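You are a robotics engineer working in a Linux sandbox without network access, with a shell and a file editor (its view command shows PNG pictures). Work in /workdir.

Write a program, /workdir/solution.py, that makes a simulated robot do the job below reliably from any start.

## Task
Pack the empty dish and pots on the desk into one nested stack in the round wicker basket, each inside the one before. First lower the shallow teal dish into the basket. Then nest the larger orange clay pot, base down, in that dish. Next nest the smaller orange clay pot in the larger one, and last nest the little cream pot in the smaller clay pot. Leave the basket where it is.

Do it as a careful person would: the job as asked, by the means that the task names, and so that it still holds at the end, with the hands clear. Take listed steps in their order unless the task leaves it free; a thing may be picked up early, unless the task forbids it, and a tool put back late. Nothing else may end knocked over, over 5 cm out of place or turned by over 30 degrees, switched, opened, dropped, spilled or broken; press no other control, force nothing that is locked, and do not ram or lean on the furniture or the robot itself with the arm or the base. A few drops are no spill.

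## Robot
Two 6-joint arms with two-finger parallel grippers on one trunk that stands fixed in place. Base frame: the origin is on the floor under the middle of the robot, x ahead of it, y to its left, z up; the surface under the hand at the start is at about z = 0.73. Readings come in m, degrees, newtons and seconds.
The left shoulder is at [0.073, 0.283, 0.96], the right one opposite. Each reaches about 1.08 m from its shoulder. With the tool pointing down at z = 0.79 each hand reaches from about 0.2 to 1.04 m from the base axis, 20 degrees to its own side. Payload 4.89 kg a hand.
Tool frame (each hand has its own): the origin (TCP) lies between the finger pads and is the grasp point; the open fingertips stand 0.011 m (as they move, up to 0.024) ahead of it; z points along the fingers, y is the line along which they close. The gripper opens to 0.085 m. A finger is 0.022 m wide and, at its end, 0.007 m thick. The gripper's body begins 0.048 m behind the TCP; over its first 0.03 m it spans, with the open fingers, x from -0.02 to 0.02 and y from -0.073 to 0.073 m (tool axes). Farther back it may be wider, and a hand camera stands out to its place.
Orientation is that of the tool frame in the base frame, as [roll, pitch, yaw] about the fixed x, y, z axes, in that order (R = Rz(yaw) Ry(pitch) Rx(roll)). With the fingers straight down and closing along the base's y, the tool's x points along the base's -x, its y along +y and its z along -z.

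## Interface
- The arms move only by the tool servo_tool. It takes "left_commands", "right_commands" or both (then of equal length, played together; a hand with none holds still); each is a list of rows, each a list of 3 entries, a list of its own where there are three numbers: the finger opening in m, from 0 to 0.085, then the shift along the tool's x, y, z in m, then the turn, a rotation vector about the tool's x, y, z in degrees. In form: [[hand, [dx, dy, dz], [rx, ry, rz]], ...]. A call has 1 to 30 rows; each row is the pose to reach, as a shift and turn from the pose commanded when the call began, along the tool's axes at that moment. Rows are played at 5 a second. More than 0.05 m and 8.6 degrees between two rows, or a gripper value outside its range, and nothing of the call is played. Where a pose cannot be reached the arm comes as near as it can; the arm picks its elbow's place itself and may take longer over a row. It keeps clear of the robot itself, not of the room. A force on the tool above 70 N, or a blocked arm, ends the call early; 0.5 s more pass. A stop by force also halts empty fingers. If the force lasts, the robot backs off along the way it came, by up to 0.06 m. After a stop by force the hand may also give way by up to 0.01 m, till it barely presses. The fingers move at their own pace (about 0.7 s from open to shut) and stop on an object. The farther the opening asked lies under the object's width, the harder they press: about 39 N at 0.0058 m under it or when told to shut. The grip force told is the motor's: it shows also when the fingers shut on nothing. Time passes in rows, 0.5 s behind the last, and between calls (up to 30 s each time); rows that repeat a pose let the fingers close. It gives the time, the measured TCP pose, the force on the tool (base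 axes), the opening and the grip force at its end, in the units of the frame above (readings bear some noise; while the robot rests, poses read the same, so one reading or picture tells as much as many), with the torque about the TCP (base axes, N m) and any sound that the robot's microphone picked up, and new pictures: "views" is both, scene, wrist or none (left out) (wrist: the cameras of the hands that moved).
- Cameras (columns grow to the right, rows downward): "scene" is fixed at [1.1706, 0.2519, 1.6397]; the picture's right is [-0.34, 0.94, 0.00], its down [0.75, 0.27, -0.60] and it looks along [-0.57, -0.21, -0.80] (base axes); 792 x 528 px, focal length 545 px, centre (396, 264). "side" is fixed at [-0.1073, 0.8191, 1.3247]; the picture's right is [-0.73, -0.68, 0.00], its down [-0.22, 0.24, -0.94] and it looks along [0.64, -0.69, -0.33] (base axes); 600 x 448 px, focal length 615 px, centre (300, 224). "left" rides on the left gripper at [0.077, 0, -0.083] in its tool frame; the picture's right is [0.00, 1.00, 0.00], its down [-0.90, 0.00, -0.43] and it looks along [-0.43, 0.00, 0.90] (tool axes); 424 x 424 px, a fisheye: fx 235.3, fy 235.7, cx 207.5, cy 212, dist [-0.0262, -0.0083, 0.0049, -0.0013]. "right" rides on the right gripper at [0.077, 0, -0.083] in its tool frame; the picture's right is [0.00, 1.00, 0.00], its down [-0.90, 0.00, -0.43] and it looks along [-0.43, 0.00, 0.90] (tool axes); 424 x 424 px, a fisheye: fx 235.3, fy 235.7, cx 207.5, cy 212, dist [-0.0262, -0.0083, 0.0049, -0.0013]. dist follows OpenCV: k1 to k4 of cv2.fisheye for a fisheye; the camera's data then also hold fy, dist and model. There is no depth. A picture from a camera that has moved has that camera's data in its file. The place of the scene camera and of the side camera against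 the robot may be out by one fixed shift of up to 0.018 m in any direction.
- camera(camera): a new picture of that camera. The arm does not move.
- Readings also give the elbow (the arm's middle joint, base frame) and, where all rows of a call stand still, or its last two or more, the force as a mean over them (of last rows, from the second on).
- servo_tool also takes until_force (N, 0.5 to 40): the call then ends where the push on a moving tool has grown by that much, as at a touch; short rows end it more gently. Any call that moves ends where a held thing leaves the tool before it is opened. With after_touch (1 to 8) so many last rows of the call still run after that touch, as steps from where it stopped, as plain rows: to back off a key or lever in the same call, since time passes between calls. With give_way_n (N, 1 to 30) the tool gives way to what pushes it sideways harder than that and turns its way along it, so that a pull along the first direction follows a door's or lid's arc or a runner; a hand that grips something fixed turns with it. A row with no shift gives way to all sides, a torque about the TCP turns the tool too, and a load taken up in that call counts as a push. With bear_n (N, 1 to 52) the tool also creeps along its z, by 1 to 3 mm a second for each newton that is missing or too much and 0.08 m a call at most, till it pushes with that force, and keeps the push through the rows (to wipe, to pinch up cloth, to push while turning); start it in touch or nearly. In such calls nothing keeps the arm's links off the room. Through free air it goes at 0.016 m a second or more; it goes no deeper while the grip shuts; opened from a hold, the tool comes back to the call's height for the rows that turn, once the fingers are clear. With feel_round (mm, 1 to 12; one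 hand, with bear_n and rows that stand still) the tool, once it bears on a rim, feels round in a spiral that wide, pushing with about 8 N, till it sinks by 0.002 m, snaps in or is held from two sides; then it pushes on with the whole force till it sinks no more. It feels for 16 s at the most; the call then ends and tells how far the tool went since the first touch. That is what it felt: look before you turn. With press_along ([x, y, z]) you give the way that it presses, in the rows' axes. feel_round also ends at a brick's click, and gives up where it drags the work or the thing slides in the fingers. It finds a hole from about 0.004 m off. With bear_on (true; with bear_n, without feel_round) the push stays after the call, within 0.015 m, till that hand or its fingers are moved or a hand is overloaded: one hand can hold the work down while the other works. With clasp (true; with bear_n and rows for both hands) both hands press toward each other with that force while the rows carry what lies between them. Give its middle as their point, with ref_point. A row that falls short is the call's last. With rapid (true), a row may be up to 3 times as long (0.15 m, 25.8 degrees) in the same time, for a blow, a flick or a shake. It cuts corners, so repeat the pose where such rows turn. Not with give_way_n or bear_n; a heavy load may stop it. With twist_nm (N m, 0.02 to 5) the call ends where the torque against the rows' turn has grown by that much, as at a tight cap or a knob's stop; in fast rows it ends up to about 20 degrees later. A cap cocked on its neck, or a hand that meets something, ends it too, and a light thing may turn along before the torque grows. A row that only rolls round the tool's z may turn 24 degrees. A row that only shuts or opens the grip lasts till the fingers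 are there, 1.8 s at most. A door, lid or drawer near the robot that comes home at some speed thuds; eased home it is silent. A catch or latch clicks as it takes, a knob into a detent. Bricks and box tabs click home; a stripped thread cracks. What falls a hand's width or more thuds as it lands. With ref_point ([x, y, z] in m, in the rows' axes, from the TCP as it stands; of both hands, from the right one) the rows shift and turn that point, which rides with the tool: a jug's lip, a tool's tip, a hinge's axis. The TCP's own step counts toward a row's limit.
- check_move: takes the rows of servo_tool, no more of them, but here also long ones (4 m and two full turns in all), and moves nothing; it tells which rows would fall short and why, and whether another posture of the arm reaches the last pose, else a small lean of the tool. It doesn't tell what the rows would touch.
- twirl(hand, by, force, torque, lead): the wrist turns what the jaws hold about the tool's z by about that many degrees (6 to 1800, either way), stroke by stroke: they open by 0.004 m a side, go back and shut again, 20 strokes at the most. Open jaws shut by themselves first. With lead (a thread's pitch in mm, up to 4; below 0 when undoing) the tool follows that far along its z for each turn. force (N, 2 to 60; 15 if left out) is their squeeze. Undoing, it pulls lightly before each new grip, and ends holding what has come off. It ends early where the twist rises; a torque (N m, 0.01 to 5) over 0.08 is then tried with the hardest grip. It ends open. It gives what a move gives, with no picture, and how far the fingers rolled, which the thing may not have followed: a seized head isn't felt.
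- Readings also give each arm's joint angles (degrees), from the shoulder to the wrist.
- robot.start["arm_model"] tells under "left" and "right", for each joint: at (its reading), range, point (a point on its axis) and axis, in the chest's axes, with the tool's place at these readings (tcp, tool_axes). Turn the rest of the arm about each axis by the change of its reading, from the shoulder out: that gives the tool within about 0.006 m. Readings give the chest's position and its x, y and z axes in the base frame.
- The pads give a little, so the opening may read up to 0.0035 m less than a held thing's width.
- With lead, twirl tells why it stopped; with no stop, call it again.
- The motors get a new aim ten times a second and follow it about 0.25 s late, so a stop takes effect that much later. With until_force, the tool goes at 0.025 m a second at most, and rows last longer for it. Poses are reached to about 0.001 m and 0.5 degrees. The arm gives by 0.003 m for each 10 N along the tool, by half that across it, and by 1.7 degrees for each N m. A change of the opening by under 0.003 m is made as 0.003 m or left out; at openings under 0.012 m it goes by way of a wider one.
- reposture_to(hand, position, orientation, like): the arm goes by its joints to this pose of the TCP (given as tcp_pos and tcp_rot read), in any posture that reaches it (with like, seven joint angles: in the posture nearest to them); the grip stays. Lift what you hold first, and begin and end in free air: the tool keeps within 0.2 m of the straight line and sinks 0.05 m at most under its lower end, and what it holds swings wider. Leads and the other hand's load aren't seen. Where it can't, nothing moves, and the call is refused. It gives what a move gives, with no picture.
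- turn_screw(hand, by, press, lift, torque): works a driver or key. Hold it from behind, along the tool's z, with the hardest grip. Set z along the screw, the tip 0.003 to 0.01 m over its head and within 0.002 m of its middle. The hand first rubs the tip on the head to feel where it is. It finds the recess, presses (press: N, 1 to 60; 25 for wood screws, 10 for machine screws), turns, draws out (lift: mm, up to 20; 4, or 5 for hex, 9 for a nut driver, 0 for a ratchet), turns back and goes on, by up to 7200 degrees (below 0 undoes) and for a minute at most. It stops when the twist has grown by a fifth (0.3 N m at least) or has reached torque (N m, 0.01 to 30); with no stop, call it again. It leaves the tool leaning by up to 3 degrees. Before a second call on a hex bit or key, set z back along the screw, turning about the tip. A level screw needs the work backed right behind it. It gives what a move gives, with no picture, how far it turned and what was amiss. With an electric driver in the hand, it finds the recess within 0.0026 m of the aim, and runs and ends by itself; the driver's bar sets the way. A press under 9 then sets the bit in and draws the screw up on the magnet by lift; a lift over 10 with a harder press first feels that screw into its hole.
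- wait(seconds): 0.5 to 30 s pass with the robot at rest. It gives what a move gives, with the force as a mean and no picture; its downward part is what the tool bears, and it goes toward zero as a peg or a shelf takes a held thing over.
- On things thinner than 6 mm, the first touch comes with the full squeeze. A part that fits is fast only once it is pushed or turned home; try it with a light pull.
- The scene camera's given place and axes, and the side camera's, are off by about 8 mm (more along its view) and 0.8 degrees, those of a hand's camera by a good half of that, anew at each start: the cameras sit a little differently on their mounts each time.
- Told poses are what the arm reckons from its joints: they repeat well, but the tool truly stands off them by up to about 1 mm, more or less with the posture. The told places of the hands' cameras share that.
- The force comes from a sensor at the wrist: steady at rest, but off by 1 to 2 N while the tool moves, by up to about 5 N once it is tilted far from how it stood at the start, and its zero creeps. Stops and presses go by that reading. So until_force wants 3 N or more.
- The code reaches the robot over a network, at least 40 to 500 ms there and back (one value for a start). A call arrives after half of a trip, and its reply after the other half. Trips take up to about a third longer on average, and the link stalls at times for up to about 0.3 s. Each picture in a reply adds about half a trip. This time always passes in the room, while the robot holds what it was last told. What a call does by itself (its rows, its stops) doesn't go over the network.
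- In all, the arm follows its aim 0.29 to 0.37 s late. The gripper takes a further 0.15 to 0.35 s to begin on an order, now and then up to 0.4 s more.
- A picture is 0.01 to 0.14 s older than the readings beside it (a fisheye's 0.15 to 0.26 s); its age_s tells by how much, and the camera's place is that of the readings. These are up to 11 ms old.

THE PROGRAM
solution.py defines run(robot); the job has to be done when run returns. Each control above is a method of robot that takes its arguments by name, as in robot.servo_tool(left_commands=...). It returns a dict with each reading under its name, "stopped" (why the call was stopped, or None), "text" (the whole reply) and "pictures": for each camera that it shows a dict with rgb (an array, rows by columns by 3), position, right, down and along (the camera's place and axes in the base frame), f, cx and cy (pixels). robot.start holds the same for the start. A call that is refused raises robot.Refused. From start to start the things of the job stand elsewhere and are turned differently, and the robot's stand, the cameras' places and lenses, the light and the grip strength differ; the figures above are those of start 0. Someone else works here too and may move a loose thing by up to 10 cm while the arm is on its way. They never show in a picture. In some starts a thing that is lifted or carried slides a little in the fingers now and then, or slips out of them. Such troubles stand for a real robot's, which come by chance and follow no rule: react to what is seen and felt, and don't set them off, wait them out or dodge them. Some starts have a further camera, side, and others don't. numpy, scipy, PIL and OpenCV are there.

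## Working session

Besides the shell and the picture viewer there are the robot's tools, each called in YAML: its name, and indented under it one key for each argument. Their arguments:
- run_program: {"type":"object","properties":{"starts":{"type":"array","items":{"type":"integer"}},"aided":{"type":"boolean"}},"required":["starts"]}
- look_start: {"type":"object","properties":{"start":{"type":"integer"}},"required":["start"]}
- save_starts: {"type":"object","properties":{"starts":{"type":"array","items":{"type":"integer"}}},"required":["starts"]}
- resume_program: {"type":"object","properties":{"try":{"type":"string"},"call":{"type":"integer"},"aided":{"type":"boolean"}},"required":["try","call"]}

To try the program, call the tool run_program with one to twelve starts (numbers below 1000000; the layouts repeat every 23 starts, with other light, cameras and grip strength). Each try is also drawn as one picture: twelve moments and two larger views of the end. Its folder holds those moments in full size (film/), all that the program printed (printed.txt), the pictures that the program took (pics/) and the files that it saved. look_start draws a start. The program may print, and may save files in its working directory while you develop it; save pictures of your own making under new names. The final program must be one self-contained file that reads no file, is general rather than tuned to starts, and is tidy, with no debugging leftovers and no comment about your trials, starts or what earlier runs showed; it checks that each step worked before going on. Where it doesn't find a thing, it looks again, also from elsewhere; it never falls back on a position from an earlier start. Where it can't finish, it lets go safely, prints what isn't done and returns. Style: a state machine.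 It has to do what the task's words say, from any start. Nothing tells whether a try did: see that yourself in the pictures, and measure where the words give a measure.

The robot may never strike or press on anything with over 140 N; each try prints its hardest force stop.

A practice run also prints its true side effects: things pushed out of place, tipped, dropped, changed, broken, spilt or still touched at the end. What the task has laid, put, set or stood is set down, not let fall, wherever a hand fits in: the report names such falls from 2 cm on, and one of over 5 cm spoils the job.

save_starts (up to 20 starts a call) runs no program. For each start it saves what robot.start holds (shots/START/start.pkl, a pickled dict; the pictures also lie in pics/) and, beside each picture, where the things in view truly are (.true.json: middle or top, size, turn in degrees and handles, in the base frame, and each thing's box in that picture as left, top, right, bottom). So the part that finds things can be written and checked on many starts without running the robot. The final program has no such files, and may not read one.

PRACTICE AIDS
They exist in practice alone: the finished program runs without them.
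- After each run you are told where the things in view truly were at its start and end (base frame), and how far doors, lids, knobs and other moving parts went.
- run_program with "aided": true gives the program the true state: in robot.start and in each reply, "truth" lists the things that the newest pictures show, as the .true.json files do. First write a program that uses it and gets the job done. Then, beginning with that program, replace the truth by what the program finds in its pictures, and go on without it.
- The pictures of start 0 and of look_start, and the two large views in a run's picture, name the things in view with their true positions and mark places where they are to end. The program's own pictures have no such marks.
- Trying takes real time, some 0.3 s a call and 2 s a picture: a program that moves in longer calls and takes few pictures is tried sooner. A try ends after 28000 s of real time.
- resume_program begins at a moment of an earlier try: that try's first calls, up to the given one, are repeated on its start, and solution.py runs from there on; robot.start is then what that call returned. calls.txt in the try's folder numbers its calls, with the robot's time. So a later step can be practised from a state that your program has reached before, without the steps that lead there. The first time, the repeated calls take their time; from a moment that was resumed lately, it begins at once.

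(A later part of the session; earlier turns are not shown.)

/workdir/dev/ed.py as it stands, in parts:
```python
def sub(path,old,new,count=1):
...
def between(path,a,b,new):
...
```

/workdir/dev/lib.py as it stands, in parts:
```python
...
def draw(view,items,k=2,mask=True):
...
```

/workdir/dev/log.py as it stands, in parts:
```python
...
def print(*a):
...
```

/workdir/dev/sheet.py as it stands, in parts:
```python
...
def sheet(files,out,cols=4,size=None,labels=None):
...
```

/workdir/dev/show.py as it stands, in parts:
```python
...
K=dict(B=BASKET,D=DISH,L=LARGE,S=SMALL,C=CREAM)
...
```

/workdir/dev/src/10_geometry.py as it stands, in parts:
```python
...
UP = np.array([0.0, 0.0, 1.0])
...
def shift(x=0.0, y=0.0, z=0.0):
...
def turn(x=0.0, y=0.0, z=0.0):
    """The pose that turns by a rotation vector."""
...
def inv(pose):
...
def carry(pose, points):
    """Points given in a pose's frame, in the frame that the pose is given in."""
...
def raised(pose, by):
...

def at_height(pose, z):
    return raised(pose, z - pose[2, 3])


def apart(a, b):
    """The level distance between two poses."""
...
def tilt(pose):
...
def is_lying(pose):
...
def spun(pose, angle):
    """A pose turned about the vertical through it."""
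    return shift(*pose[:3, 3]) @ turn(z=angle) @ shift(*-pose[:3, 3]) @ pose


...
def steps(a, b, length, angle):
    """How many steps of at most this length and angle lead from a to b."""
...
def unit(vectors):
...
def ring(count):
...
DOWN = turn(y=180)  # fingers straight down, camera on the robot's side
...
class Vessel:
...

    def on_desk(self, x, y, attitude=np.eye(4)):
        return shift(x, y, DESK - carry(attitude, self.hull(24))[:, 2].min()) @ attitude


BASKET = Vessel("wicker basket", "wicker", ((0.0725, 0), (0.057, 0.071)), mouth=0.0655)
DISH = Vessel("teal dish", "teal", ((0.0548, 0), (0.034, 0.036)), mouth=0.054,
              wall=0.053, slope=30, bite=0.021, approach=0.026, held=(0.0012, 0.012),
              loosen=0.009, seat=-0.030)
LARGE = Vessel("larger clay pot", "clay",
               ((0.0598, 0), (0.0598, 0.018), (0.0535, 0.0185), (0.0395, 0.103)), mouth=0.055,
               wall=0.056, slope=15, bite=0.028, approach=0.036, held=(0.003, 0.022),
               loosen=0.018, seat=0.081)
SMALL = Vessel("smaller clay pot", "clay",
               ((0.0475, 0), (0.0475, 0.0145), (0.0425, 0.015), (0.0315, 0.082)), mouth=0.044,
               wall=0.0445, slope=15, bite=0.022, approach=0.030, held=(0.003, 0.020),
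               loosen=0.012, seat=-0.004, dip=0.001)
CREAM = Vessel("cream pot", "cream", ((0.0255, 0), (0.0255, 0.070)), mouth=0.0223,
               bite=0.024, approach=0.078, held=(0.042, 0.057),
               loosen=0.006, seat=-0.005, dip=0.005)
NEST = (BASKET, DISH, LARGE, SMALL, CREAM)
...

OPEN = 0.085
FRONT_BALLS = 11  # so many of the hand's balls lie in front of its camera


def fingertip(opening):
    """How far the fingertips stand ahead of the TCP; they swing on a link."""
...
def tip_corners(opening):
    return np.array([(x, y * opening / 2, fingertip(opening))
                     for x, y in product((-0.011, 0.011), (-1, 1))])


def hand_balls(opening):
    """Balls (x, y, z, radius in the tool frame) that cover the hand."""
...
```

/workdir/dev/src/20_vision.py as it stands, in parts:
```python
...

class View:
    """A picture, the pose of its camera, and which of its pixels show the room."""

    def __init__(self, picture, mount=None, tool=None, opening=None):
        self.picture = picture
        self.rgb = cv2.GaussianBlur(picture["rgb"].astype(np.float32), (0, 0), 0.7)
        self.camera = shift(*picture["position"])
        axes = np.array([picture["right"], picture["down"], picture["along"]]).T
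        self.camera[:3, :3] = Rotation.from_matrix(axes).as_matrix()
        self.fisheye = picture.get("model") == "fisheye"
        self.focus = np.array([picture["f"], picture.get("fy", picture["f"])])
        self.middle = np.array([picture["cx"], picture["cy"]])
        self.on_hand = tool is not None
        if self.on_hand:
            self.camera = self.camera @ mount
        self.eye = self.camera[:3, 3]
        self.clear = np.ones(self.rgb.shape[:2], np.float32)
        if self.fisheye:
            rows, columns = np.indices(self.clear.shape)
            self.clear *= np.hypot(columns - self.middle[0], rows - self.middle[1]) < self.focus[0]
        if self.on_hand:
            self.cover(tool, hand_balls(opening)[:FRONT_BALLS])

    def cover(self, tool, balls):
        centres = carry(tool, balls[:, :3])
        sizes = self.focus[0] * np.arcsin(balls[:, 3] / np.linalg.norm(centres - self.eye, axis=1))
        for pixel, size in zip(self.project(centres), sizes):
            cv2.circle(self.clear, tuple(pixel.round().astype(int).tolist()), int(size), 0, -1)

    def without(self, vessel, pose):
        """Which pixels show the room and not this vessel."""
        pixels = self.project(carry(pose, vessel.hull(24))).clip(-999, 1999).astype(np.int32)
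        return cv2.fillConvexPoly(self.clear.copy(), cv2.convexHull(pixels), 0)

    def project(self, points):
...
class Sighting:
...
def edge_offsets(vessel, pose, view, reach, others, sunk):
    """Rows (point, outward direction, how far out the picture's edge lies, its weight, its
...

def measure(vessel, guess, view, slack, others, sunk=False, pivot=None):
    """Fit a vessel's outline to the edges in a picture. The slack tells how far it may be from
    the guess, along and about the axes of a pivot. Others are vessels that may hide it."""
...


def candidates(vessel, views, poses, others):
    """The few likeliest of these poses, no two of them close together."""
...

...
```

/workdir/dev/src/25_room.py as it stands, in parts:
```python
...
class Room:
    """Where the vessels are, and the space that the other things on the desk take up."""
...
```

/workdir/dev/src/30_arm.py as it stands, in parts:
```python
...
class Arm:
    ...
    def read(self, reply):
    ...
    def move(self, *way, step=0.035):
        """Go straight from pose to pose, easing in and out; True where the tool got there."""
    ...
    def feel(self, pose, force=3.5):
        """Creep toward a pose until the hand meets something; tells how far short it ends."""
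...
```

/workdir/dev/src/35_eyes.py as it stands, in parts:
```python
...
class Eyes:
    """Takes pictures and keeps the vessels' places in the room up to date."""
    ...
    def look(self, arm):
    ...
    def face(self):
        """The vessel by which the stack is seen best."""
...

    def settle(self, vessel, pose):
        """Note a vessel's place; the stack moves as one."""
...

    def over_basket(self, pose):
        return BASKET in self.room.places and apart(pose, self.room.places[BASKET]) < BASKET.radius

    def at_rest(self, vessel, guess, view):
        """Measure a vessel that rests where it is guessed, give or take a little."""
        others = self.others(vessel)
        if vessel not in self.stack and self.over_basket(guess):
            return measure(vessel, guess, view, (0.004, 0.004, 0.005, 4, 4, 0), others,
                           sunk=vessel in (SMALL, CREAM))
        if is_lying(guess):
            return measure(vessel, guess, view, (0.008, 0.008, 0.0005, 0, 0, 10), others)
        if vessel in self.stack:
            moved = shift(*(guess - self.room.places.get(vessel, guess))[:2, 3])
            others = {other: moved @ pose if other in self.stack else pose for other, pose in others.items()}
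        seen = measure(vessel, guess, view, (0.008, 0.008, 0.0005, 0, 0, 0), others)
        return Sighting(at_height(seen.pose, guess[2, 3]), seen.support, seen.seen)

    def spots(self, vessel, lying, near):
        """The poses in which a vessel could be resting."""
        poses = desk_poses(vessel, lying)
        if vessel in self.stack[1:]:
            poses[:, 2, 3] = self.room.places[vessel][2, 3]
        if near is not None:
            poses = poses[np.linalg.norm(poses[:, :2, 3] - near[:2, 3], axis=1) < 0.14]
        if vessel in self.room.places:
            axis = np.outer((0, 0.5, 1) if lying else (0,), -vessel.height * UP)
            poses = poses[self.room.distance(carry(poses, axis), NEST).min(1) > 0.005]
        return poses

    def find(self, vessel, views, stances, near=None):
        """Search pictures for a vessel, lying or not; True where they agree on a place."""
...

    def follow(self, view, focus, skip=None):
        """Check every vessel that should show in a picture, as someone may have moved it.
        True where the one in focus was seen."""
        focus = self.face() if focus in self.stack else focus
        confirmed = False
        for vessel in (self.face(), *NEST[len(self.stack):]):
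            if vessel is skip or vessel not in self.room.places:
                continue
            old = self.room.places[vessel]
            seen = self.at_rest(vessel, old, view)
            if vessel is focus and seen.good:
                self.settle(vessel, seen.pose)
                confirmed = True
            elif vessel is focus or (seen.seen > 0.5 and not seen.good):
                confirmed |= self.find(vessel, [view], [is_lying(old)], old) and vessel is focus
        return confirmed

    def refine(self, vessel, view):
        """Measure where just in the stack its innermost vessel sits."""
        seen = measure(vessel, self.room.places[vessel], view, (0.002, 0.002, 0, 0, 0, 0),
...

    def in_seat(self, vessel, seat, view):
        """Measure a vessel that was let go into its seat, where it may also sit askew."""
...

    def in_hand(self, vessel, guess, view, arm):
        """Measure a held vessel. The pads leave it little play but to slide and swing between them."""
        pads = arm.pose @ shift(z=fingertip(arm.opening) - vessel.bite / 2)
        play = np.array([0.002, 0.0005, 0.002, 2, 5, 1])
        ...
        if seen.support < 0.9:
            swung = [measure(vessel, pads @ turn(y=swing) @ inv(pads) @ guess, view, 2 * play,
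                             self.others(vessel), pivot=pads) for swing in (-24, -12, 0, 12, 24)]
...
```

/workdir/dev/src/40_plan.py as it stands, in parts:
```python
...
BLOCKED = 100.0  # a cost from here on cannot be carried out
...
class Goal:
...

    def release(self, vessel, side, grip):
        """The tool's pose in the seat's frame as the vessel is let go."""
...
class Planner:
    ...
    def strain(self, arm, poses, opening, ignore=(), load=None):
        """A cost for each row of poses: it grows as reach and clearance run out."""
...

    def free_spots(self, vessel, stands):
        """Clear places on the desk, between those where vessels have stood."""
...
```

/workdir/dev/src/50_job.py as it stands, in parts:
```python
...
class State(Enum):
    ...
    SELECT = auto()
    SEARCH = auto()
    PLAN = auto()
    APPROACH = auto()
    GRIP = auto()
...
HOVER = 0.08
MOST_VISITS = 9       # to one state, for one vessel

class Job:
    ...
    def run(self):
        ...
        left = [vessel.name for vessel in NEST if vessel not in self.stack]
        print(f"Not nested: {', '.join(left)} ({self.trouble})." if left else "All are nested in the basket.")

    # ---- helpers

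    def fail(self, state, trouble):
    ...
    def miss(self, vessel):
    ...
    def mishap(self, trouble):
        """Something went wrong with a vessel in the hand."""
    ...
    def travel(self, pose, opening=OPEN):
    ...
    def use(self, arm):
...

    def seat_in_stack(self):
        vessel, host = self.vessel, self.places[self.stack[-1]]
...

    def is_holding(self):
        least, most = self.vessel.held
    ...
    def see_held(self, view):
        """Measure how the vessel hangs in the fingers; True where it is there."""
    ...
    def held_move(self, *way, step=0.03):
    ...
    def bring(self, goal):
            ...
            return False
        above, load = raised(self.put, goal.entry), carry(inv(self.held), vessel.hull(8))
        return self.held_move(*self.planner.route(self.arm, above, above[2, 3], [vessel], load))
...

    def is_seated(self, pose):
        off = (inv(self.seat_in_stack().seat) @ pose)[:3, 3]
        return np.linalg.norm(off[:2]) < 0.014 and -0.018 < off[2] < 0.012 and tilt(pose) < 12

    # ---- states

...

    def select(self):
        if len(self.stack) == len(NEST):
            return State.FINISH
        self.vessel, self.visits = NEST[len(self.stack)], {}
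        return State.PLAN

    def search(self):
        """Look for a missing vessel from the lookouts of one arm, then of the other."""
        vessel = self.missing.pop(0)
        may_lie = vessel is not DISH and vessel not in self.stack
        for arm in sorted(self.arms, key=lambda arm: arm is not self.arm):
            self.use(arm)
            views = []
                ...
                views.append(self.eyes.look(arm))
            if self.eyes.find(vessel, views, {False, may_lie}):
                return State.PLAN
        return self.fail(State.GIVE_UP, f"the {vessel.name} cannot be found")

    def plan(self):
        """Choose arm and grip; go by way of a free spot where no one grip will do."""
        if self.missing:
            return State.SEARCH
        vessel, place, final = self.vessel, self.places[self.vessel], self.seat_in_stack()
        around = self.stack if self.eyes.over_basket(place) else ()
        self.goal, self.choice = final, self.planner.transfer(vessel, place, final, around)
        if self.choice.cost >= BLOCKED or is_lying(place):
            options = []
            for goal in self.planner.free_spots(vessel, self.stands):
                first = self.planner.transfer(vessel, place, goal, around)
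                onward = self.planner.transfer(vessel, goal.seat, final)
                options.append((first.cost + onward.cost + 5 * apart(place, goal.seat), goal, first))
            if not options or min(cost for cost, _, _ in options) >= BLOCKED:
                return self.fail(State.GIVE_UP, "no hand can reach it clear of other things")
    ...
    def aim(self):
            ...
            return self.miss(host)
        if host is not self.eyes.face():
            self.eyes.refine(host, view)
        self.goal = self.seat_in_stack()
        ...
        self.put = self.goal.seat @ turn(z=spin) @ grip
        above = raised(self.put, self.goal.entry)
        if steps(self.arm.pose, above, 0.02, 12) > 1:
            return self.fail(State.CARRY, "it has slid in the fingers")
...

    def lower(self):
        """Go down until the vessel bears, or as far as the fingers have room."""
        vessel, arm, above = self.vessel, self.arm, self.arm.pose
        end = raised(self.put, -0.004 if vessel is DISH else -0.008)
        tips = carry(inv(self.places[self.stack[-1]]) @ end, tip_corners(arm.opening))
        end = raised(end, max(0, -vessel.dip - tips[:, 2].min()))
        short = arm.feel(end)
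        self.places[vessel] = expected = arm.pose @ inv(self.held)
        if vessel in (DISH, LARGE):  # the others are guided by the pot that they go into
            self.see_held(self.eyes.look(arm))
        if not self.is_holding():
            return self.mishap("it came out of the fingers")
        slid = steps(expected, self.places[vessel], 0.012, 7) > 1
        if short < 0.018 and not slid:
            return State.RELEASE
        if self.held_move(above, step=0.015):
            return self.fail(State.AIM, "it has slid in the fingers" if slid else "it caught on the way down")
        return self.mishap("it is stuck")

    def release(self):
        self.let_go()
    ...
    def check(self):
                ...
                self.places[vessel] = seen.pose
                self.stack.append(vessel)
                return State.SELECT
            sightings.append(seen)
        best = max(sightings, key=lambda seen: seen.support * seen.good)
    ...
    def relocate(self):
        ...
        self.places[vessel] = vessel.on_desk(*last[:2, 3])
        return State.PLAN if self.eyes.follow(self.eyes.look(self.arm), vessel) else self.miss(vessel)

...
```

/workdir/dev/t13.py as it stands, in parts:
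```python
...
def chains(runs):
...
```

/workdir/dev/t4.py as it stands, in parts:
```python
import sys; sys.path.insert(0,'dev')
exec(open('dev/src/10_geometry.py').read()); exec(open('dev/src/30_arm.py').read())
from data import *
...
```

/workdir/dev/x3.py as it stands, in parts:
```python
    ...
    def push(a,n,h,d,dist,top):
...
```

```bash
cd /workdir/dev && cp -r src src_018 && cat t13.py t14.py t16.py && python3 - <<'EOF'
from ed import *
G,V,A,E,P,J=('src/'+n for n in('10_geometry.py','20_vision.py','30_arm.py','35_eyes.py','40_plan.py','50_job.py'))

# geometry
sub(G,'''def at_height(pose, z):''','''def along(pose, frame, by):
    """A pose shifted along the axis of a frame."""
    return shift(*by * frame[:3, 2]) @ pose


def about(pose, pivot, motion):
    """A pose after a motion that is given in a pivot's frame."""
    return pivot @ motion @ inv(pivot) @ pose


def at_height(pose, z):''')
sub(G,'''    return shift(*pose[:3, 3]) @ turn(z=angle) @ shift(*-pose[:3, 3]) @ pose''','''    return about(pose, shift(*pose[:3, 3]), turn(z=angle))''')
sub(G,'''    def on_desk(self''','''    def rocker(self, pose):
        """The frame about which it rocks when it stands in another vessel."""
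        return pose @ shift(z=-0.8 * self.height)

    def righted(self, pose):
        return shift(*self.rocker(pose)[:3, 3]) @ inv(self.rocker(np.eye(4)))

    def on_desk(self''')
sub(G,'loosen=0.012, seat=-0.004, dip=0.001','loosen=0.010, seat=-0.004, dip=-0.001')
sub(G,'seat=-0.005, dip=0.005','seat=-0.005, dip=0.012')
sub(G,'''OPEN = 0.085
''','''OPEN = 0.085
TIP = np.array([0.011, 0.007])  # half a fingertip's width, and its thickness
''')
sub(G,'''    return np.array([(x, y * opening / 2, fingertip(opening))
                     for x, y in product((-0.011, 0.011), (-1, 1))])''','''    return np.array([(x * TIP[0], y * (opening / 2 + TIP[1]), fingertip(opening))
                     for x, y in product((-1, 1), repeat=2)])''')
s=open(G).read().rstrip('\n')+'''


def hanging(vessel, pose, tool, opening):
    """The pose of a held vessel, put right where the fingers have closed so far that
    it can only hang by its collar, with the collar's wall flat between them."""
    if vessel.colour != "clay" or opening > vessel.radius - vessel.mouth + 0.0025:
        return pose
    tips = tool @ shift(z=fingertip(opening))
    local = inv(tips) @ pose
    local = turn(x=np.degrees(np.arctan(local[1, 2] / local[2, 2]))) @ local
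    local[1, 3] = np.sign(local[1, 3]) * (vessel.radius + vessel.mouth) / 2
    local[2, 3] = max(local[2, 3], 0.004 - vessel.outline[1][1])
    return tips @ local


'''
open(G,'w').write(s)

# vision
between(V,'def measure(','def candidates(','''def fit_outline(vessel, guess, view, slack, others, sunk, pivot, widest):
    state, pose, stiffness = np.zeros(6), guess, slack ** -2.0
    for reach in np.r_[widest, np.geomspace(widest, 0.0015, 5)]:
        rows, seen = edge_offsets(vessel, pose, view, reach, others, sunk)
        points, across = carry(inv(pivot), rows[:, :3]), rows[:, 3:6] @ pivot[:3, :3]
        found, weight, tolerance, due = rows[:, 6:].T
        levers = np.c_[across, np.cross(points - state[:3], across)]
        change = np.zeros(6)
        for spread in np.geomspace(reach, reach / 4, 4):
            trust = weight / (1 + ((found - levers @ change) / (tolerance + spread)) ** 2) ** 2
            trust = trust / (2 * tolerance) ** 2
            normal = levers.T @ (trust[:, None] * levers) + np.diag(stiffness)
            change = np.linalg.solve(normal, levers.T @ (trust * found) - stiffness * state)
        state = state + change
        pose = about(guess, pivot, shift(*state[:3]) @ turn(*np.degrees(state[3:])))
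    agree = weight * (np.abs(found - levers @ change) < 1.8 * tolerance)
    return Sighting(pose, agree @ due / max(due.sum(), 1), seen)


def measure(vessel, guess, view, slack, others, sunk=False, pivot=None):
    """Fit a vessel's outline to the edges in a picture. The slack tells how far it may be from
    the guess, along and about the axes of a pivot. Others are vessels that may hide it."""
    pivot = shift(*guess[:3, 3]) if pivot is None else pivot
    slack = np.r_[slack[:3], np.radians(slack[3:])].clip(1e-5)
    widest = min(1.5 * slack[:3].max() + slack[3:].max() * vessel.height / 2, 0.4 * vessel.radius)
    seen = fit_outline(vessel, guess, view, slack, others, sunk, pivot, widest)
    if seen.support < 0.9:  # a wide search can be drawn to a neighbour's edge
        near = fit_outline(vessel, guess, view, slack, others, sunk, pivot, widest / 4)
        seen = near if near.support > seen.support + 0.05 else seen
    return seen


''')
sub(V,'''        self.on_hand = tool is not None
        if self.on_hand:
            self.camera = self.camera @ mount
''','''        self.camera = self.camera @ mount
''')
print(open(V).read().count('on_hand'))
EOF
grep -n "View(" *.py src/*.py | cut -c1-150
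```

```text
from show import *
import lib,types,glob,os
G=lib.__dict__
def chains(runs):
    for run in runs:
        M,VW=logs(run); seen=set(); cur=None
        for m in M:
            if m['state'] in('lift','aim') and m['v']==m['cur'] and m['views'][0] not in seen:
                seen.add(m['views'][0]); yield run,m,VW[m['views'][0]]
def evaluate(runs,letters,verbose=False):
    out={}
    for run,m,shot in chains(runs):
        if m['v'] not in letters: continue
        v=K[m['v']]; view=View(*shot); arm=types.SimpleNamespace(pose=shot[2],opening=shot[3])
        room=Room(); room.places.update({K[k]:p for k,p in m['others'].items()}); eyes=Eyes(None,room,[BASKET])
        if m['state']=='lift': held=inv(m['guess'])@arm.pose
        r=eyes.in_hand(v,arm.pose@inv(held),view,arm)
        if r.good: held=inv(r.pose)@arm.pose
        T=m['truth'][m['v']]; e=((r.pose@shift(z=-v.height/2))[:3,3]-T['centre'])*1000
        out.setdefault(m['v'],[]).append((np.linalg.norm(e),e[2],r.support,tilt(r.pose)-T['tilt'],r.seen))
        if np.linalg.norm(e)>4.5 or r.support<0.8 or verbose: print(run,m['state'],m['v'],e.round(),'q%.2f/%.2f t%.0f/%s'%(r.support,r.seen,tilt(r.pose),T['tilt']))
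    for k,a in out.items():
        a=np.array(a); print(k,len(a),'err med %.1f max %.1f zbias %.1f q %.2f/%.2f tilt %.1f seen %.2f'%(np.median(a[:,0]),a[:,0].max(),a[:,1].mean(),a[:,2].mean(),a[:,2].min(),np.abs(a[:,3]).max(),a[:,4].min()))
def runs_of(*ps): return [os.path.basename(d) for p in ps for d in sorted(glob.glob(f'/workdir/runs/{p}_*'))]
if __name__=='__main__': evaluate(runs_of(*sys.argv[2:]),sys.argv[1])
from t13 import *
def rest(runs,letters):
    out={}
    for run in runs:
        M,VW=logs(run); seen=set()
        for m in M:
            key=(m['views'][0],m['v'])
            if key in seen or m['v'] not in letters or m['v'] not in m['truth']: continue
            if m['state'] in('lift','aim') and m['v']==m['cur']: continue
            seen.add(key); v=K[m['v']]; T=m['truth'][m['v']]
            if np.linalg.norm(m['guess'][:2,3]-T['centre'][:2])>0.012: continue
            view=View(*VW[m['views'][0]]); room=Room(); room.places.update({K[k]:p for k,p in m['others'].items()})
            n=NEST.index(K[m['cur']]); stack=list(NEST[:n]); eyes=Eyes(None,room,stack); room.places[v]=m['guess']
            if m['state']=='aim': view.clear=view.without(K[m['cur']],room.places[K[m['cur']]])
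            if v in stack and v is not eyes.face():
                r=G['measure'](v,m['guess'],view,(0.002,0.002,0,0,0,0),eyes.others(v),sunk=v is SMALL); kind='refine'
            else: r=eyes.at_rest(v,m['guess'],view); kind=m['state'] if v is K[m['cur']] or (m['state'] in('aim','check') and v in stack) else 'side'
            if kind=='side' and r.seen<0.5: continue
            e=((r.pose@shift(z=-v.height/2))[:3,3]-T['centre'])*1000
            out.setdefault((m['v'],kind),[]).append((np.linalg.norm(e),r.support,r.seen))
            if (kind!='side' and np.linalg.norm(e)>6) or r.support<0.7 or r.seen<0.3: print(run,m['state'],m['cur'],m['v'],kind,e.round(),'q%.2f/%.2f t%.0f/%s'%(r.support,r.seen,tilt(r.pose),T['tilt']))
    for k,a in sorted(out.items()):
        a=np.array(a); print(k,len(a),'err med %.1f max %.1f q %.2f/%.2f seen %.2f'%(np.median(a[:,0]),a[:,0].max(),a[:,1].mean(),a[:,1].min(),a[:,2].min()))
if __name__=='__main__': rest(runs_of(*sys.argv[2:]),sys.argv[1])
# survey offline
from t13 import *
import time
def survey(name,shots,T):
    room=Room(); eyes=Eyes(None,room,[BASKET]); t=time.time()
    eyes.guess_places([eyes.develop(s) for s in shots]); eyes.calibrate(shots)
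    print(name,' '.join('%s%s'%(k,((room.places[v][:2,3]-T[k]['centre'][:2])*1000).round().astype(int).tolist() if v in room.places else '?') for k,v in K.items()),'%.1fs'%(time.time()-t))
    return room,eyes
if __name__=='__main__':
    for d,i in (('010',22),('009',6),('009',16),('010',33)):
        s,shots=pickle.load(open(f'../runs/{d}_start{i}/shots.pkl','rb'))[:2]; _,T=start(i)
        shots=[(n,r['pictures'][n],tool_of(r,n),r[n+'_gripper_width']) for n,r in [('left',s),('right',s)]+shots]
        survey(i,shots,{k:T[n] for k,n in zip('BDLSC',V)})
    for r in runs_of(*sys.argv[1:]): survey(r,*pickle.load(open(f'../runs/{r}/survey.pkl','rb')))
1
lib.py:11:    return {n:(View(p,np.eye(4),tool_of(s,n),s[n+'_gripper_width']) if n in('left','right') else View(p)) for n,p in s['pictures'].items()}
show.py:7:    vs=[View(*VW[i]) for i in m['views']]
t10.py:7:    views=[View(r['pictures'][n],np.eye(4),tool_of(r,n),r[n+'_gripper_width']) for n,r in shots]
t11.py:12:                seen.add(m['views'][0]); out.append((run,m,[View(*VW[i]) for i in m['views']]))
t13.py:14:        v=K[m['v']]; view=View(*shot); arm=types.SimpleNamespace(pose=shot[2],opening=shot[3])
t14.py:12:            view=View(*VW[m['views'][0]]); room=Room(); room.places.update({K[k]:p for k,p in m['others'].items()})
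t18.py:6:    w=View(*VW[i]); best=None
t19.py:7:            seen.add(m['views'][0]); C.append((run,m,View(*VW[m['views'][0]])))
t9.py:26:    views=[(n,View(r['pictures'][n],np.eye(4),tool_of(r,n),r[n+'_gripper_width'])) for n,r in shots]
src/35_eyes.py:16:        return View(picture, self.mounts[side], tool, opening)
```

```bash
cd /workdir/dev && python3 - <<'EOF'
from ed import *
G,V,A,E,P,J=('src/'+n for n in('10_geometry.py','20_vision.py','30_arm.py','35_eyes.py','40_plan.py','50_job.py'))
between(V,'class View:','    def without(','''class View:
    """A hand camera's picture, the camera's pose, and which pixels show the room."""

    def __init__(self, picture, mount, tool, opening):
        self.picture = picture
        self.rgb = cv2.GaussianBlur(picture["rgb"].astype(np.float32), (0, 0), 0.7)
        told = shift(*picture["position"])
        axes = np.array([picture["right"], picture["down"], picture["along"]]).T
        told[:3, :3] = Rotation.from_matrix(axes).as_matrix()
        self.camera = told @ mount
        self.eye = self.camera[:3, 3]
        self.fisheye = picture.get("model") == "fisheye"
        self.focus = np.array([picture["f"], picture.get("fy", picture["f"])])
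        self.middle = np.array([picture["cx"], picture["cy"]])
        self.clear = np.ones(self.rgb.shape[:2], np.float32)
        if self.fisheye:
            rows, columns = np.indices(self.clear.shape)
            self.clear *= np.hypot(columns - self.middle[0], rows - self.middle[1]) < self.focus[0]
        balls = hand_balls(opening)[:FRONT_BALLS]
        centres = carry(tool, balls[:, :3])
        sizes = self.focus[0] * np.arcsin(balls[:, 3] / np.linalg.norm(centres - self.eye, axis=1))
        for pixel, size in zip(self.project(centres), sizes):
            cv2.circle(self.clear, tuple(pixel.round().astype(int).tolist()), int(size), 0, -1)

''')

between(E,'    def settle(','    def over_basket(','''    def placed(self, vessel, pose):
        """All places, were a vessel in this pose. In the stack, what it holds goes
        with it, and what holds it follows its foot."""
        places = {**self.room.places, vessel: pose}
        if vessel in self.stack and vessel in self.room.places:
            old, index = self.room.places[vessel], self.stack.index(vessel)
            slid = shift(*(vessel.rocker(pose) - vessel.rocker(old))[:2, 3])
            places.update({outer: slid @ places[outer] for outer in self.stack[:index]})
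            places.update({inner: pose @ inv(old) @ places[inner] for inner in self.stack[index + 1:]})
        return places

    def settle(self, vessel, pose):
        self.room.places.update(self.placed(vessel, pose))

''')
between(E,'    def at_rest(','    def spots(','''    def at_rest(self, vessel, guess, view):
        """Measure a vessel that rests where it is guessed, give or take a little."""
        others = self.placed(vessel, guess)
        del others[vessel]
        if vessel is LARGE and vessel in self.stack:
            return measure(vessel, guess, view, (0.002, 0.002, 0.0005, 6, 6, 0), others,
                           pivot=vessel.rocker(guess))
        if vessel not in self.stack and self.over_basket(guess):
            return measure(vessel, guess, view, (0.004, 0.004, 0.005, 4, 4, 0), others,
                           sunk=vessel in (SMALL, CREAM))
        if is_lying(guess):
            return measure(vessel, guess, view, (0.008, 0.008, 0.0005, 0, 0, 10), others)
        seen = measure(vessel, guess, view, (0.008, 0.008, 0.0005, 0, 0, 0), others)
        return Sighting(at_height(seen.pose, guess[2, 3]), seen.support, seen.seen)

    def in_seat(self, vessel, seat, view):
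        """Measure a vessel that stands in another, where it may also lean."""
        seen = self.at_rest(vessel, seat, view)
        if seen.support < 0.85:
            leaning = [about(seat, vessel.rocker(seat), turn(*lean * axis))
                       for lean, axis in product((10, 22), ring(8))]
            askew = [self.at_rest(vessel, guess, view) for guess in leaning]
            seen = max(seen, *askew, key=lambda other: other.support * other.good + 0.1 * (other is seen))
        return seen

''')
between(E,'    def follow(','    def refine(','''    def follow(self, view, focus, skip=None):
        """Check every vessel that should show in a picture, as someone may have moved it.
        True where the one in focus was seen."""
        focus = self.face() if focus in self.stack else focus
        confirmed = False
        for vessel in (self.face(), *NEST[len(self.stack):]):
            if vessel is skip or vessel not in self.room.places:
                continue
            old = self.room.places[vessel]
            may_lean = vessel is focus and vessel in self.stack[1:]
            seen = (self.in_seat if may_lean else self.at_rest)(vessel, old, view)
            if vessel is focus and seen.good:
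                self.settle(vessel, seen.pose)
                confirmed = True
            elif vessel is focus or (seen.seen > 0.5 and not seen.good):
                confirmed |= self.find(vessel, [view], [is_lying(old)], old) and vessel is focus
        return confirmed

''')
s=open(E).read(); i=s.rindex('    def in_seat('); j=s.index('    def in_hand('); s=s[:i]+s[j:]; open(E,'w').write(s)
sub(E,'''        pads = arm.pose @ shift(z=fingertip''','''        guess = hanging(vessel, guess, arm.pose, arm.opening)
        pads = arm.pose @ shift(z=fingertip''')
sub(E,'''measure(vessel, pads @ turn(y=swing) @ inv(pads) @ guess, view''','''measure(vessel, about(guess, pads, turn(y=swing)), view''')

# planning
sub(P,'''    def release(self, vessel, side, grip):''','''    def above(self, put):
        return along(put, self.seat, self.entry)

    def release(self, vessel, side, grip):''')
sub(P,'''    def free_spots(''','''    def push(self, pose):
        """The arm and the tool's poses (clear, before, after) that best push the
        leaning larger pot upright with shut fingers, and their cost."""
        way, options = unit(pose[:3, 2] * (1, 1, 0)), []
        before, after = (rim[:3, 3] + LARGE.radius * unit(way - (way @ rim[:3, 2]) * rim[:3, 2])
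                         for rim in (pose, LARGE.righted(pose)))
        for arm, spin, lean in product(self.arms, (-45, 0, 45), (0, 12, 24)):
            attitude = turn(y=-lean) @ turn(z=spin) @ DOWN
            beside = way * (np.abs(way @ attitude[:3, :2]) @ TIP)
            poses = np.array([shift(*point + beside) @ attitude @ shift(z=0.012 - fingertip(0))
                              for point in (before + 0.02 * way + 0.09 * UP, before + 0.015 * way, after)])
            cost = self.strain(arm, poses[None], 0, NEST)[0] + (lean / 20) ** 2
            options.append((arm, poses, cost))
        return min(options, key=lambda option: option[2])

    def free_spots(''')

# job
sub(J,'''    SEARCH = auto()
''','''    SEARCH = auto()
    STRAIGHTEN = auto()
''')
sub(J,'''MOST_VISITS = 9 ''','''MOST_LEAN = 8         # of the stack
MOST_VISITS = 9 ''')
sub(J,'''        print(f"Not nested: {', '.join(left)} ({self.trouble})." if left else "All are nested in the basket.")
''','''        print(f"Not nested: {', '.join(left)} ({self.trouble})." if left else "All are nested in the basket.")
        if self.lean() > MOST_LEAN:
            print(f"The stack still leans by {self.lean():.0f} degrees.")
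''')
between(J,'    def seat_in_stack(','    def is_holding(','''    def lean(self):
        return tilt(self.places[LARGE]) if LARGE in self.stack else 0

    def seat_in_stack(self):
        vessel = self.vessel
        seat = self.places[self.stack[-1]] @ shift(z=vessel.seat)
        if vessel is LARGE:
            seat = shift(*(seat @ shift(z=-vessel.height))[:3, 3]) @ shift(z=vessel.height)
        top = max(self.places[member][2, 3] for member in self.stack)
        return Goal(seat, top + 0.018 + vessel.height - seat[2, 3], tuple(self.stack))

''')
sub(J,'''        above, load = raised(self.put, goal.entry), carry''','''        above, load = goal.above(self.put), carry''')
between(J,'    def is_seated(','    # ---- states','''    def is_seated(self, pose):
        local = inv(self.seat_in_stack().seat) @ pose
        return apart(local, np.eye(4)) < 0.014 and -0.018 < local[2, 3] < 0.012 and tilt(local) < 12

''')
between(J,'    def select(','    def search(','''    def select(self):
        """First find what is missing and right a stack that leans, then take the next vessel."""
        if self.missing:
            return State.SEARCH
        if self.lean() > MOST_LEAN and self.visits.get(State.STRAIGHTEN, 0) < 3:
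            return State.STRAIGHTEN
        if len(self.stack) == len(NEST):
            return State.FINISH
        self.vessel = NEST[len(self.stack)]
        return State.PLAN

''')
sub(J,'''            if self.eyes.find(vessel, views, {False, may_lie}):
                return State.PLAN
        return self.fail(State.GIVE_UP, f"the {vessel.name} cannot be found")
''','''            if self.eyes.find(vessel, views, {False, may_lie}):
                return State.SELECT
        return self.fail(State.GIVE_UP, f"the {vessel.name} cannot be found")

    def straighten(self):
        """Push the larger pot, which rocks in the dish, upright by its rim, and look again."""
        arm, (clear, before, after), cost = self.planner.push(self.places[LARGE])
        if cost >= BLOCKED:
            return self.fail(State.SELECT, "no hand can reach the leaning stack")
        self.use(arm)
        if self.travel(clear, 0):
            if arm.feel(before) < 0.004:
                arm.feel(after, force=6)
                arm.move(before, step=0.01)
            arm.move(clear)
        arm.move(shift(*(self.places[BASKET] - clear)[:2, 3]) @ clear)
        return State.SELECT if self.eyes.follow(self.eyes.look(arm), LARGE) else self.miss(LARGE)
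''')
sub(J,'''        if self.missing:
            return State.SEARCH
        vessel, place, final''','''        vessel, place, final''')
sub(J,'''        if host is not self.eyes.face():
''','''        if self.lean() > 1.5 * MOST_LEAN and State.STRAIGHTEN not in self.visits:
            return self.mishap("the stack leans")
        if host is not self.eyes.face():
''')
sub(J,'''        above = raised(self.put, self.goal.entry)
        if steps''','''        above = self.goal.above(self.put)
        if steps''')
between(J,'    def lower(','    def release(','''    def lower(self):
        """Go down until the vessel bears, or as far as the fingers have room to open."""
        vessel, arm, above, seat = self.vessel, self.arm, self.arm.pose, self.goal.seat
        end = along(self.put, seat, -0.004 if vessel is DISH else -0.008)
        tips = carry(inv(self.places[self.stack[-1]]) @ end, tip_corners(arm.opening + vessel.loosen))
        short = arm.feel(along(end, seat, max(0, -vessel.dip - tips[:, 2].min())))
        self.places[vessel] = expected = arm.pose @ inv(self.held)
        if vessel in (DISH, LARGE):  # the others are guided by the pot that they go into
            self.see_held(self.eyes.look(arm))
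        if not self.is_holding():
            return self.mishap("it came out of the fingers")
        slid = steps(expected, self.places[vessel], 0.012, 7) > 1
        if short < 0.018 and not slid:
            return State.RELEASE
        trouble = "it has slid in the fingers" if slid else "it caught on the way down"
        if self.held_move(above, step=0.015) and self.visits[State.LOWER] % 2:
            return self.fail(State.AIM, trouble)
        return self.mishap(trouble)

''')
sub(J,'''                self.stack.append(vessel)
''','''                self.stack.append(vessel)
                self.visits.clear()
''')
sub(J,'''        return State.PLAN if self.eyes.follow(self.eyes.look(self.arm), vessel) else self.miss(vessel)''','''        return State.SELECT if self.eyes.follow(self.eyes.look(self.arm), vessel) else self.miss(vessel)''')
sub('lib.py',"if n in('left','right') else View(p)) for n,p in s['pictures'].items()}",") for n,p in s['pictures'].items() if n in('left','right')}")
EOF
python3 t13.py SL 015 018
```

```text
018_start100 aim L [-1. -4. -4.] q0.72/0.76 t6/5
018_start101 aim S [ 1.  6. -2.] q0.87/0.39 t14/11
018_start101 aim S [ 2.  7. -3.] q0.86/0.37 t9/6
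018_start102 aim S [ 6. -3. -4.] q0.90/0.41 t14/13
018_start102 aim S [ 6. -4. -5.] q0.89/0.39 t9/7
018_start103 aim S [ 4. -0. -3.] q1.00/0.42 t14/13
018_start103 aim S [ 5. -3. -3.] q1.00/0.46 t16/13
018_start103 aim S [ 6. -4. -5.] q1.00/0.49 t16/12
018_start103 aim S [ 7. -5. -6.] q1.00/0.49 t16/11
018_start103 aim S [ 9. -6. -6.] q1.00/0.49 t18/11
018_start103 aim S [ 9. -7. -7.] q1.00/0.49 t17/10
018_start103 aim S [ 9. -7. -8.] q0.95/0.49 t18/10
018_start103 aim S [10. -7. -8.] q0.95/0.49 t19/11
018_start103 aim S [11. -7. -8.] q0.95/0.49 t20/11
018_start107 aim S [ 3. -5. -2.] q0.96/0.40 t14/13
018_start107 aim S [ 4. -6. -2.] q0.95/0.34 t6/4
L 33 err med 2.1 max 5.8 zbias -0.3 q 0.92/0.72 tilt 2.7 seen 0.74
S 43 err med 2.8 max 15.1 zbias -1.9 q 0.96/0.86 tilt 8.7 seen 0.31
```

```bash
cd /workdir/dev && cat > t21.py <<'EOF'
from t13 import *
ims=[]
for run in sys.argv[1:]:
    n=0
    for _,m,shot in chains([run]):
        if m['v']!='S': continue
        v=K['S']; view=View(*shot); arm=types.SimpleNamespace(pose=shot[2],opening=shot[3])
        room=Room(); room.places.update({K[k]:p for k,p in m['others'].items()}); eyes=Eyes(None,room,[BASKET])
        if m['state']=='lift': held=inv(m['guess'])@arm.pose
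        g=hanging(v,arm.pose@inv(held),arm.pose,arm.opening)
        r=eyes.in_hand(v,arm.pose@inv(held),view,arm); held=inv(r.pose)@arm.pose
        T=m['truth']['S']; tips=arm.pose@shift(z=fingertip(arm.opening))
        c=lambda p:(carry(inv(tips),(p@shift(z=-v.height/2))[None,:3,3])[0]*1000).round(1)
        ax=lambda p:np.degrees(np.arcsin((inv(tips)@p)[:2,2])).round()
        print(run,m['state'],'w%.1f'%(arm.opening*1000),'true',(carry(inv(tips),np.array([T['centre']]))[0]*1000).round(1),T['tilt'],'guess',c(g),ax(g),'fit',c(r.pose),ax(r.pose),'t%.0f q%.2f/%.2f'%(tilt(r.pose),r.support,r.seen))
        if m['state']=='aim' and n<2:
            n+=1; im=draw(view,[(v,r.pose,False,eyes.others(v))],k=3)[300:1150,200:1050].copy(); ims.append(im)
sheet(ims[:8],'out/a.jpg',4,(500,500))
EOF
python3 t21.py 018_start101 018_start102 018_start107 018_start103 | cut -c1-200 | head -14
```

```text
018_start101 lift w8.1 true [-0.5 30.5 28.4] 2 guess [ 0.  32.4 29.1] [-0. 15.] fit [-1.5 32.2 29. ] [-1. 15.] t1 q0.96/0.74
018_start101 aim w4.3 true [-2.2 39.5 28.2] 11 guess [-1.5 45.7 30.5] [-1. -0.] fit [-4.7 44.6 32.2] [1. 1.] t14 q0.87/0.39
018_start101 aim w4.3 true [-1.8 38.6 28.6] 6 guess [-4.7 45.8 31.1] [1. 0.] fit [-5.3 44.8 32.7] [2. 1.] t9 q0.86/0.37
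018_start102 lift w8.0 true [  1.4 -31.2  29.1] 1 guess [  0.  -32.4  29.1] [ -0. -15.] fit [ -0.3 -31.1  29.8] [  0. -17.] t2 q0.98/0.73
018_start102 aim w4.3 true [  0.8 -40.   27.9] 13 guess [ -0.3 -45.7  30.5] [0. 0.] fit [ -3.5 -44.1  33.1] [ 2. -2.] t14 q0.90/0.41
018_start102 aim w4.3 true [  0.7 -39.1  27.7] 7 guess [ -3.5 -45.8  31.5] [2. 0.] fit [ -3.  -44.5  33.5] [ 2. -2.] t9 q0.89/0.39
018_start107 lift w11.6 true [ -0.8 -30.   29.3] 3 guess [  0.  -32.4  29.1] [ -0. -15.] fit [ -2.2 -32.1  30.5] [ -1. -15.] t1 q0.97/0.74
018_start107 aim w4.8 true [  1.3 -38.4  31.7] 13 guess [ -2.2 -45.7  30.5] [-1.  0.] fit [ -2.2 -43.2  34.9] [-6. -3.] t14 q0.96/0.40
018_start107 aim w4.8 true [  0.8 -38.7  31.6] 4 guess [ -2.2 -45.8  32.5] [-6. -0.] fit [ -2.3 -43.9  35.4] [-7. -2.] t6 q0.95/0.34
018_start103 lift w11.2 true [  1.5 -30.7  31.4] 3 guess [  0.  -32.4  29.1] [ -0. -15.] fit [  0.5 -29.8  31.4] [  1. -18.] t3 q1.00/0.74
018_start103 aim w5.0 true [ -1.4 -35.6  41.7] 13 guess [  0.5 -45.7  30.5] [ 1. -0.] fit [ -4.7 -36.5  45.1] [ 11. -11.] t14 q1.00/0.42
018_start103 aim w4.7 true [ -1.7 -35.8  41.4] 13 guess [ -4.7 -45.8  37.3] [11.  0.] fit [ -5.4 -39.1  46. ] [11. -7.] t16 q1.00/0.46
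018_start103 aim w4.7 true [ -1.8 -35.7  41.4] 12 guess [ -5.4 -45.8  40.8] [11. -0.] fit [ -5.5 -40.   47.7] [12. -6.] t16 q1.00/0.49
018_start103 aim w5.0 true [ -1.3 -35.1  42.2] 11 guess [ -5.5 -45.8  43.4] [12. -0.] fit [ -6.  -40.2  49.8] [12. -5.] t16 q1.00/0.49
```

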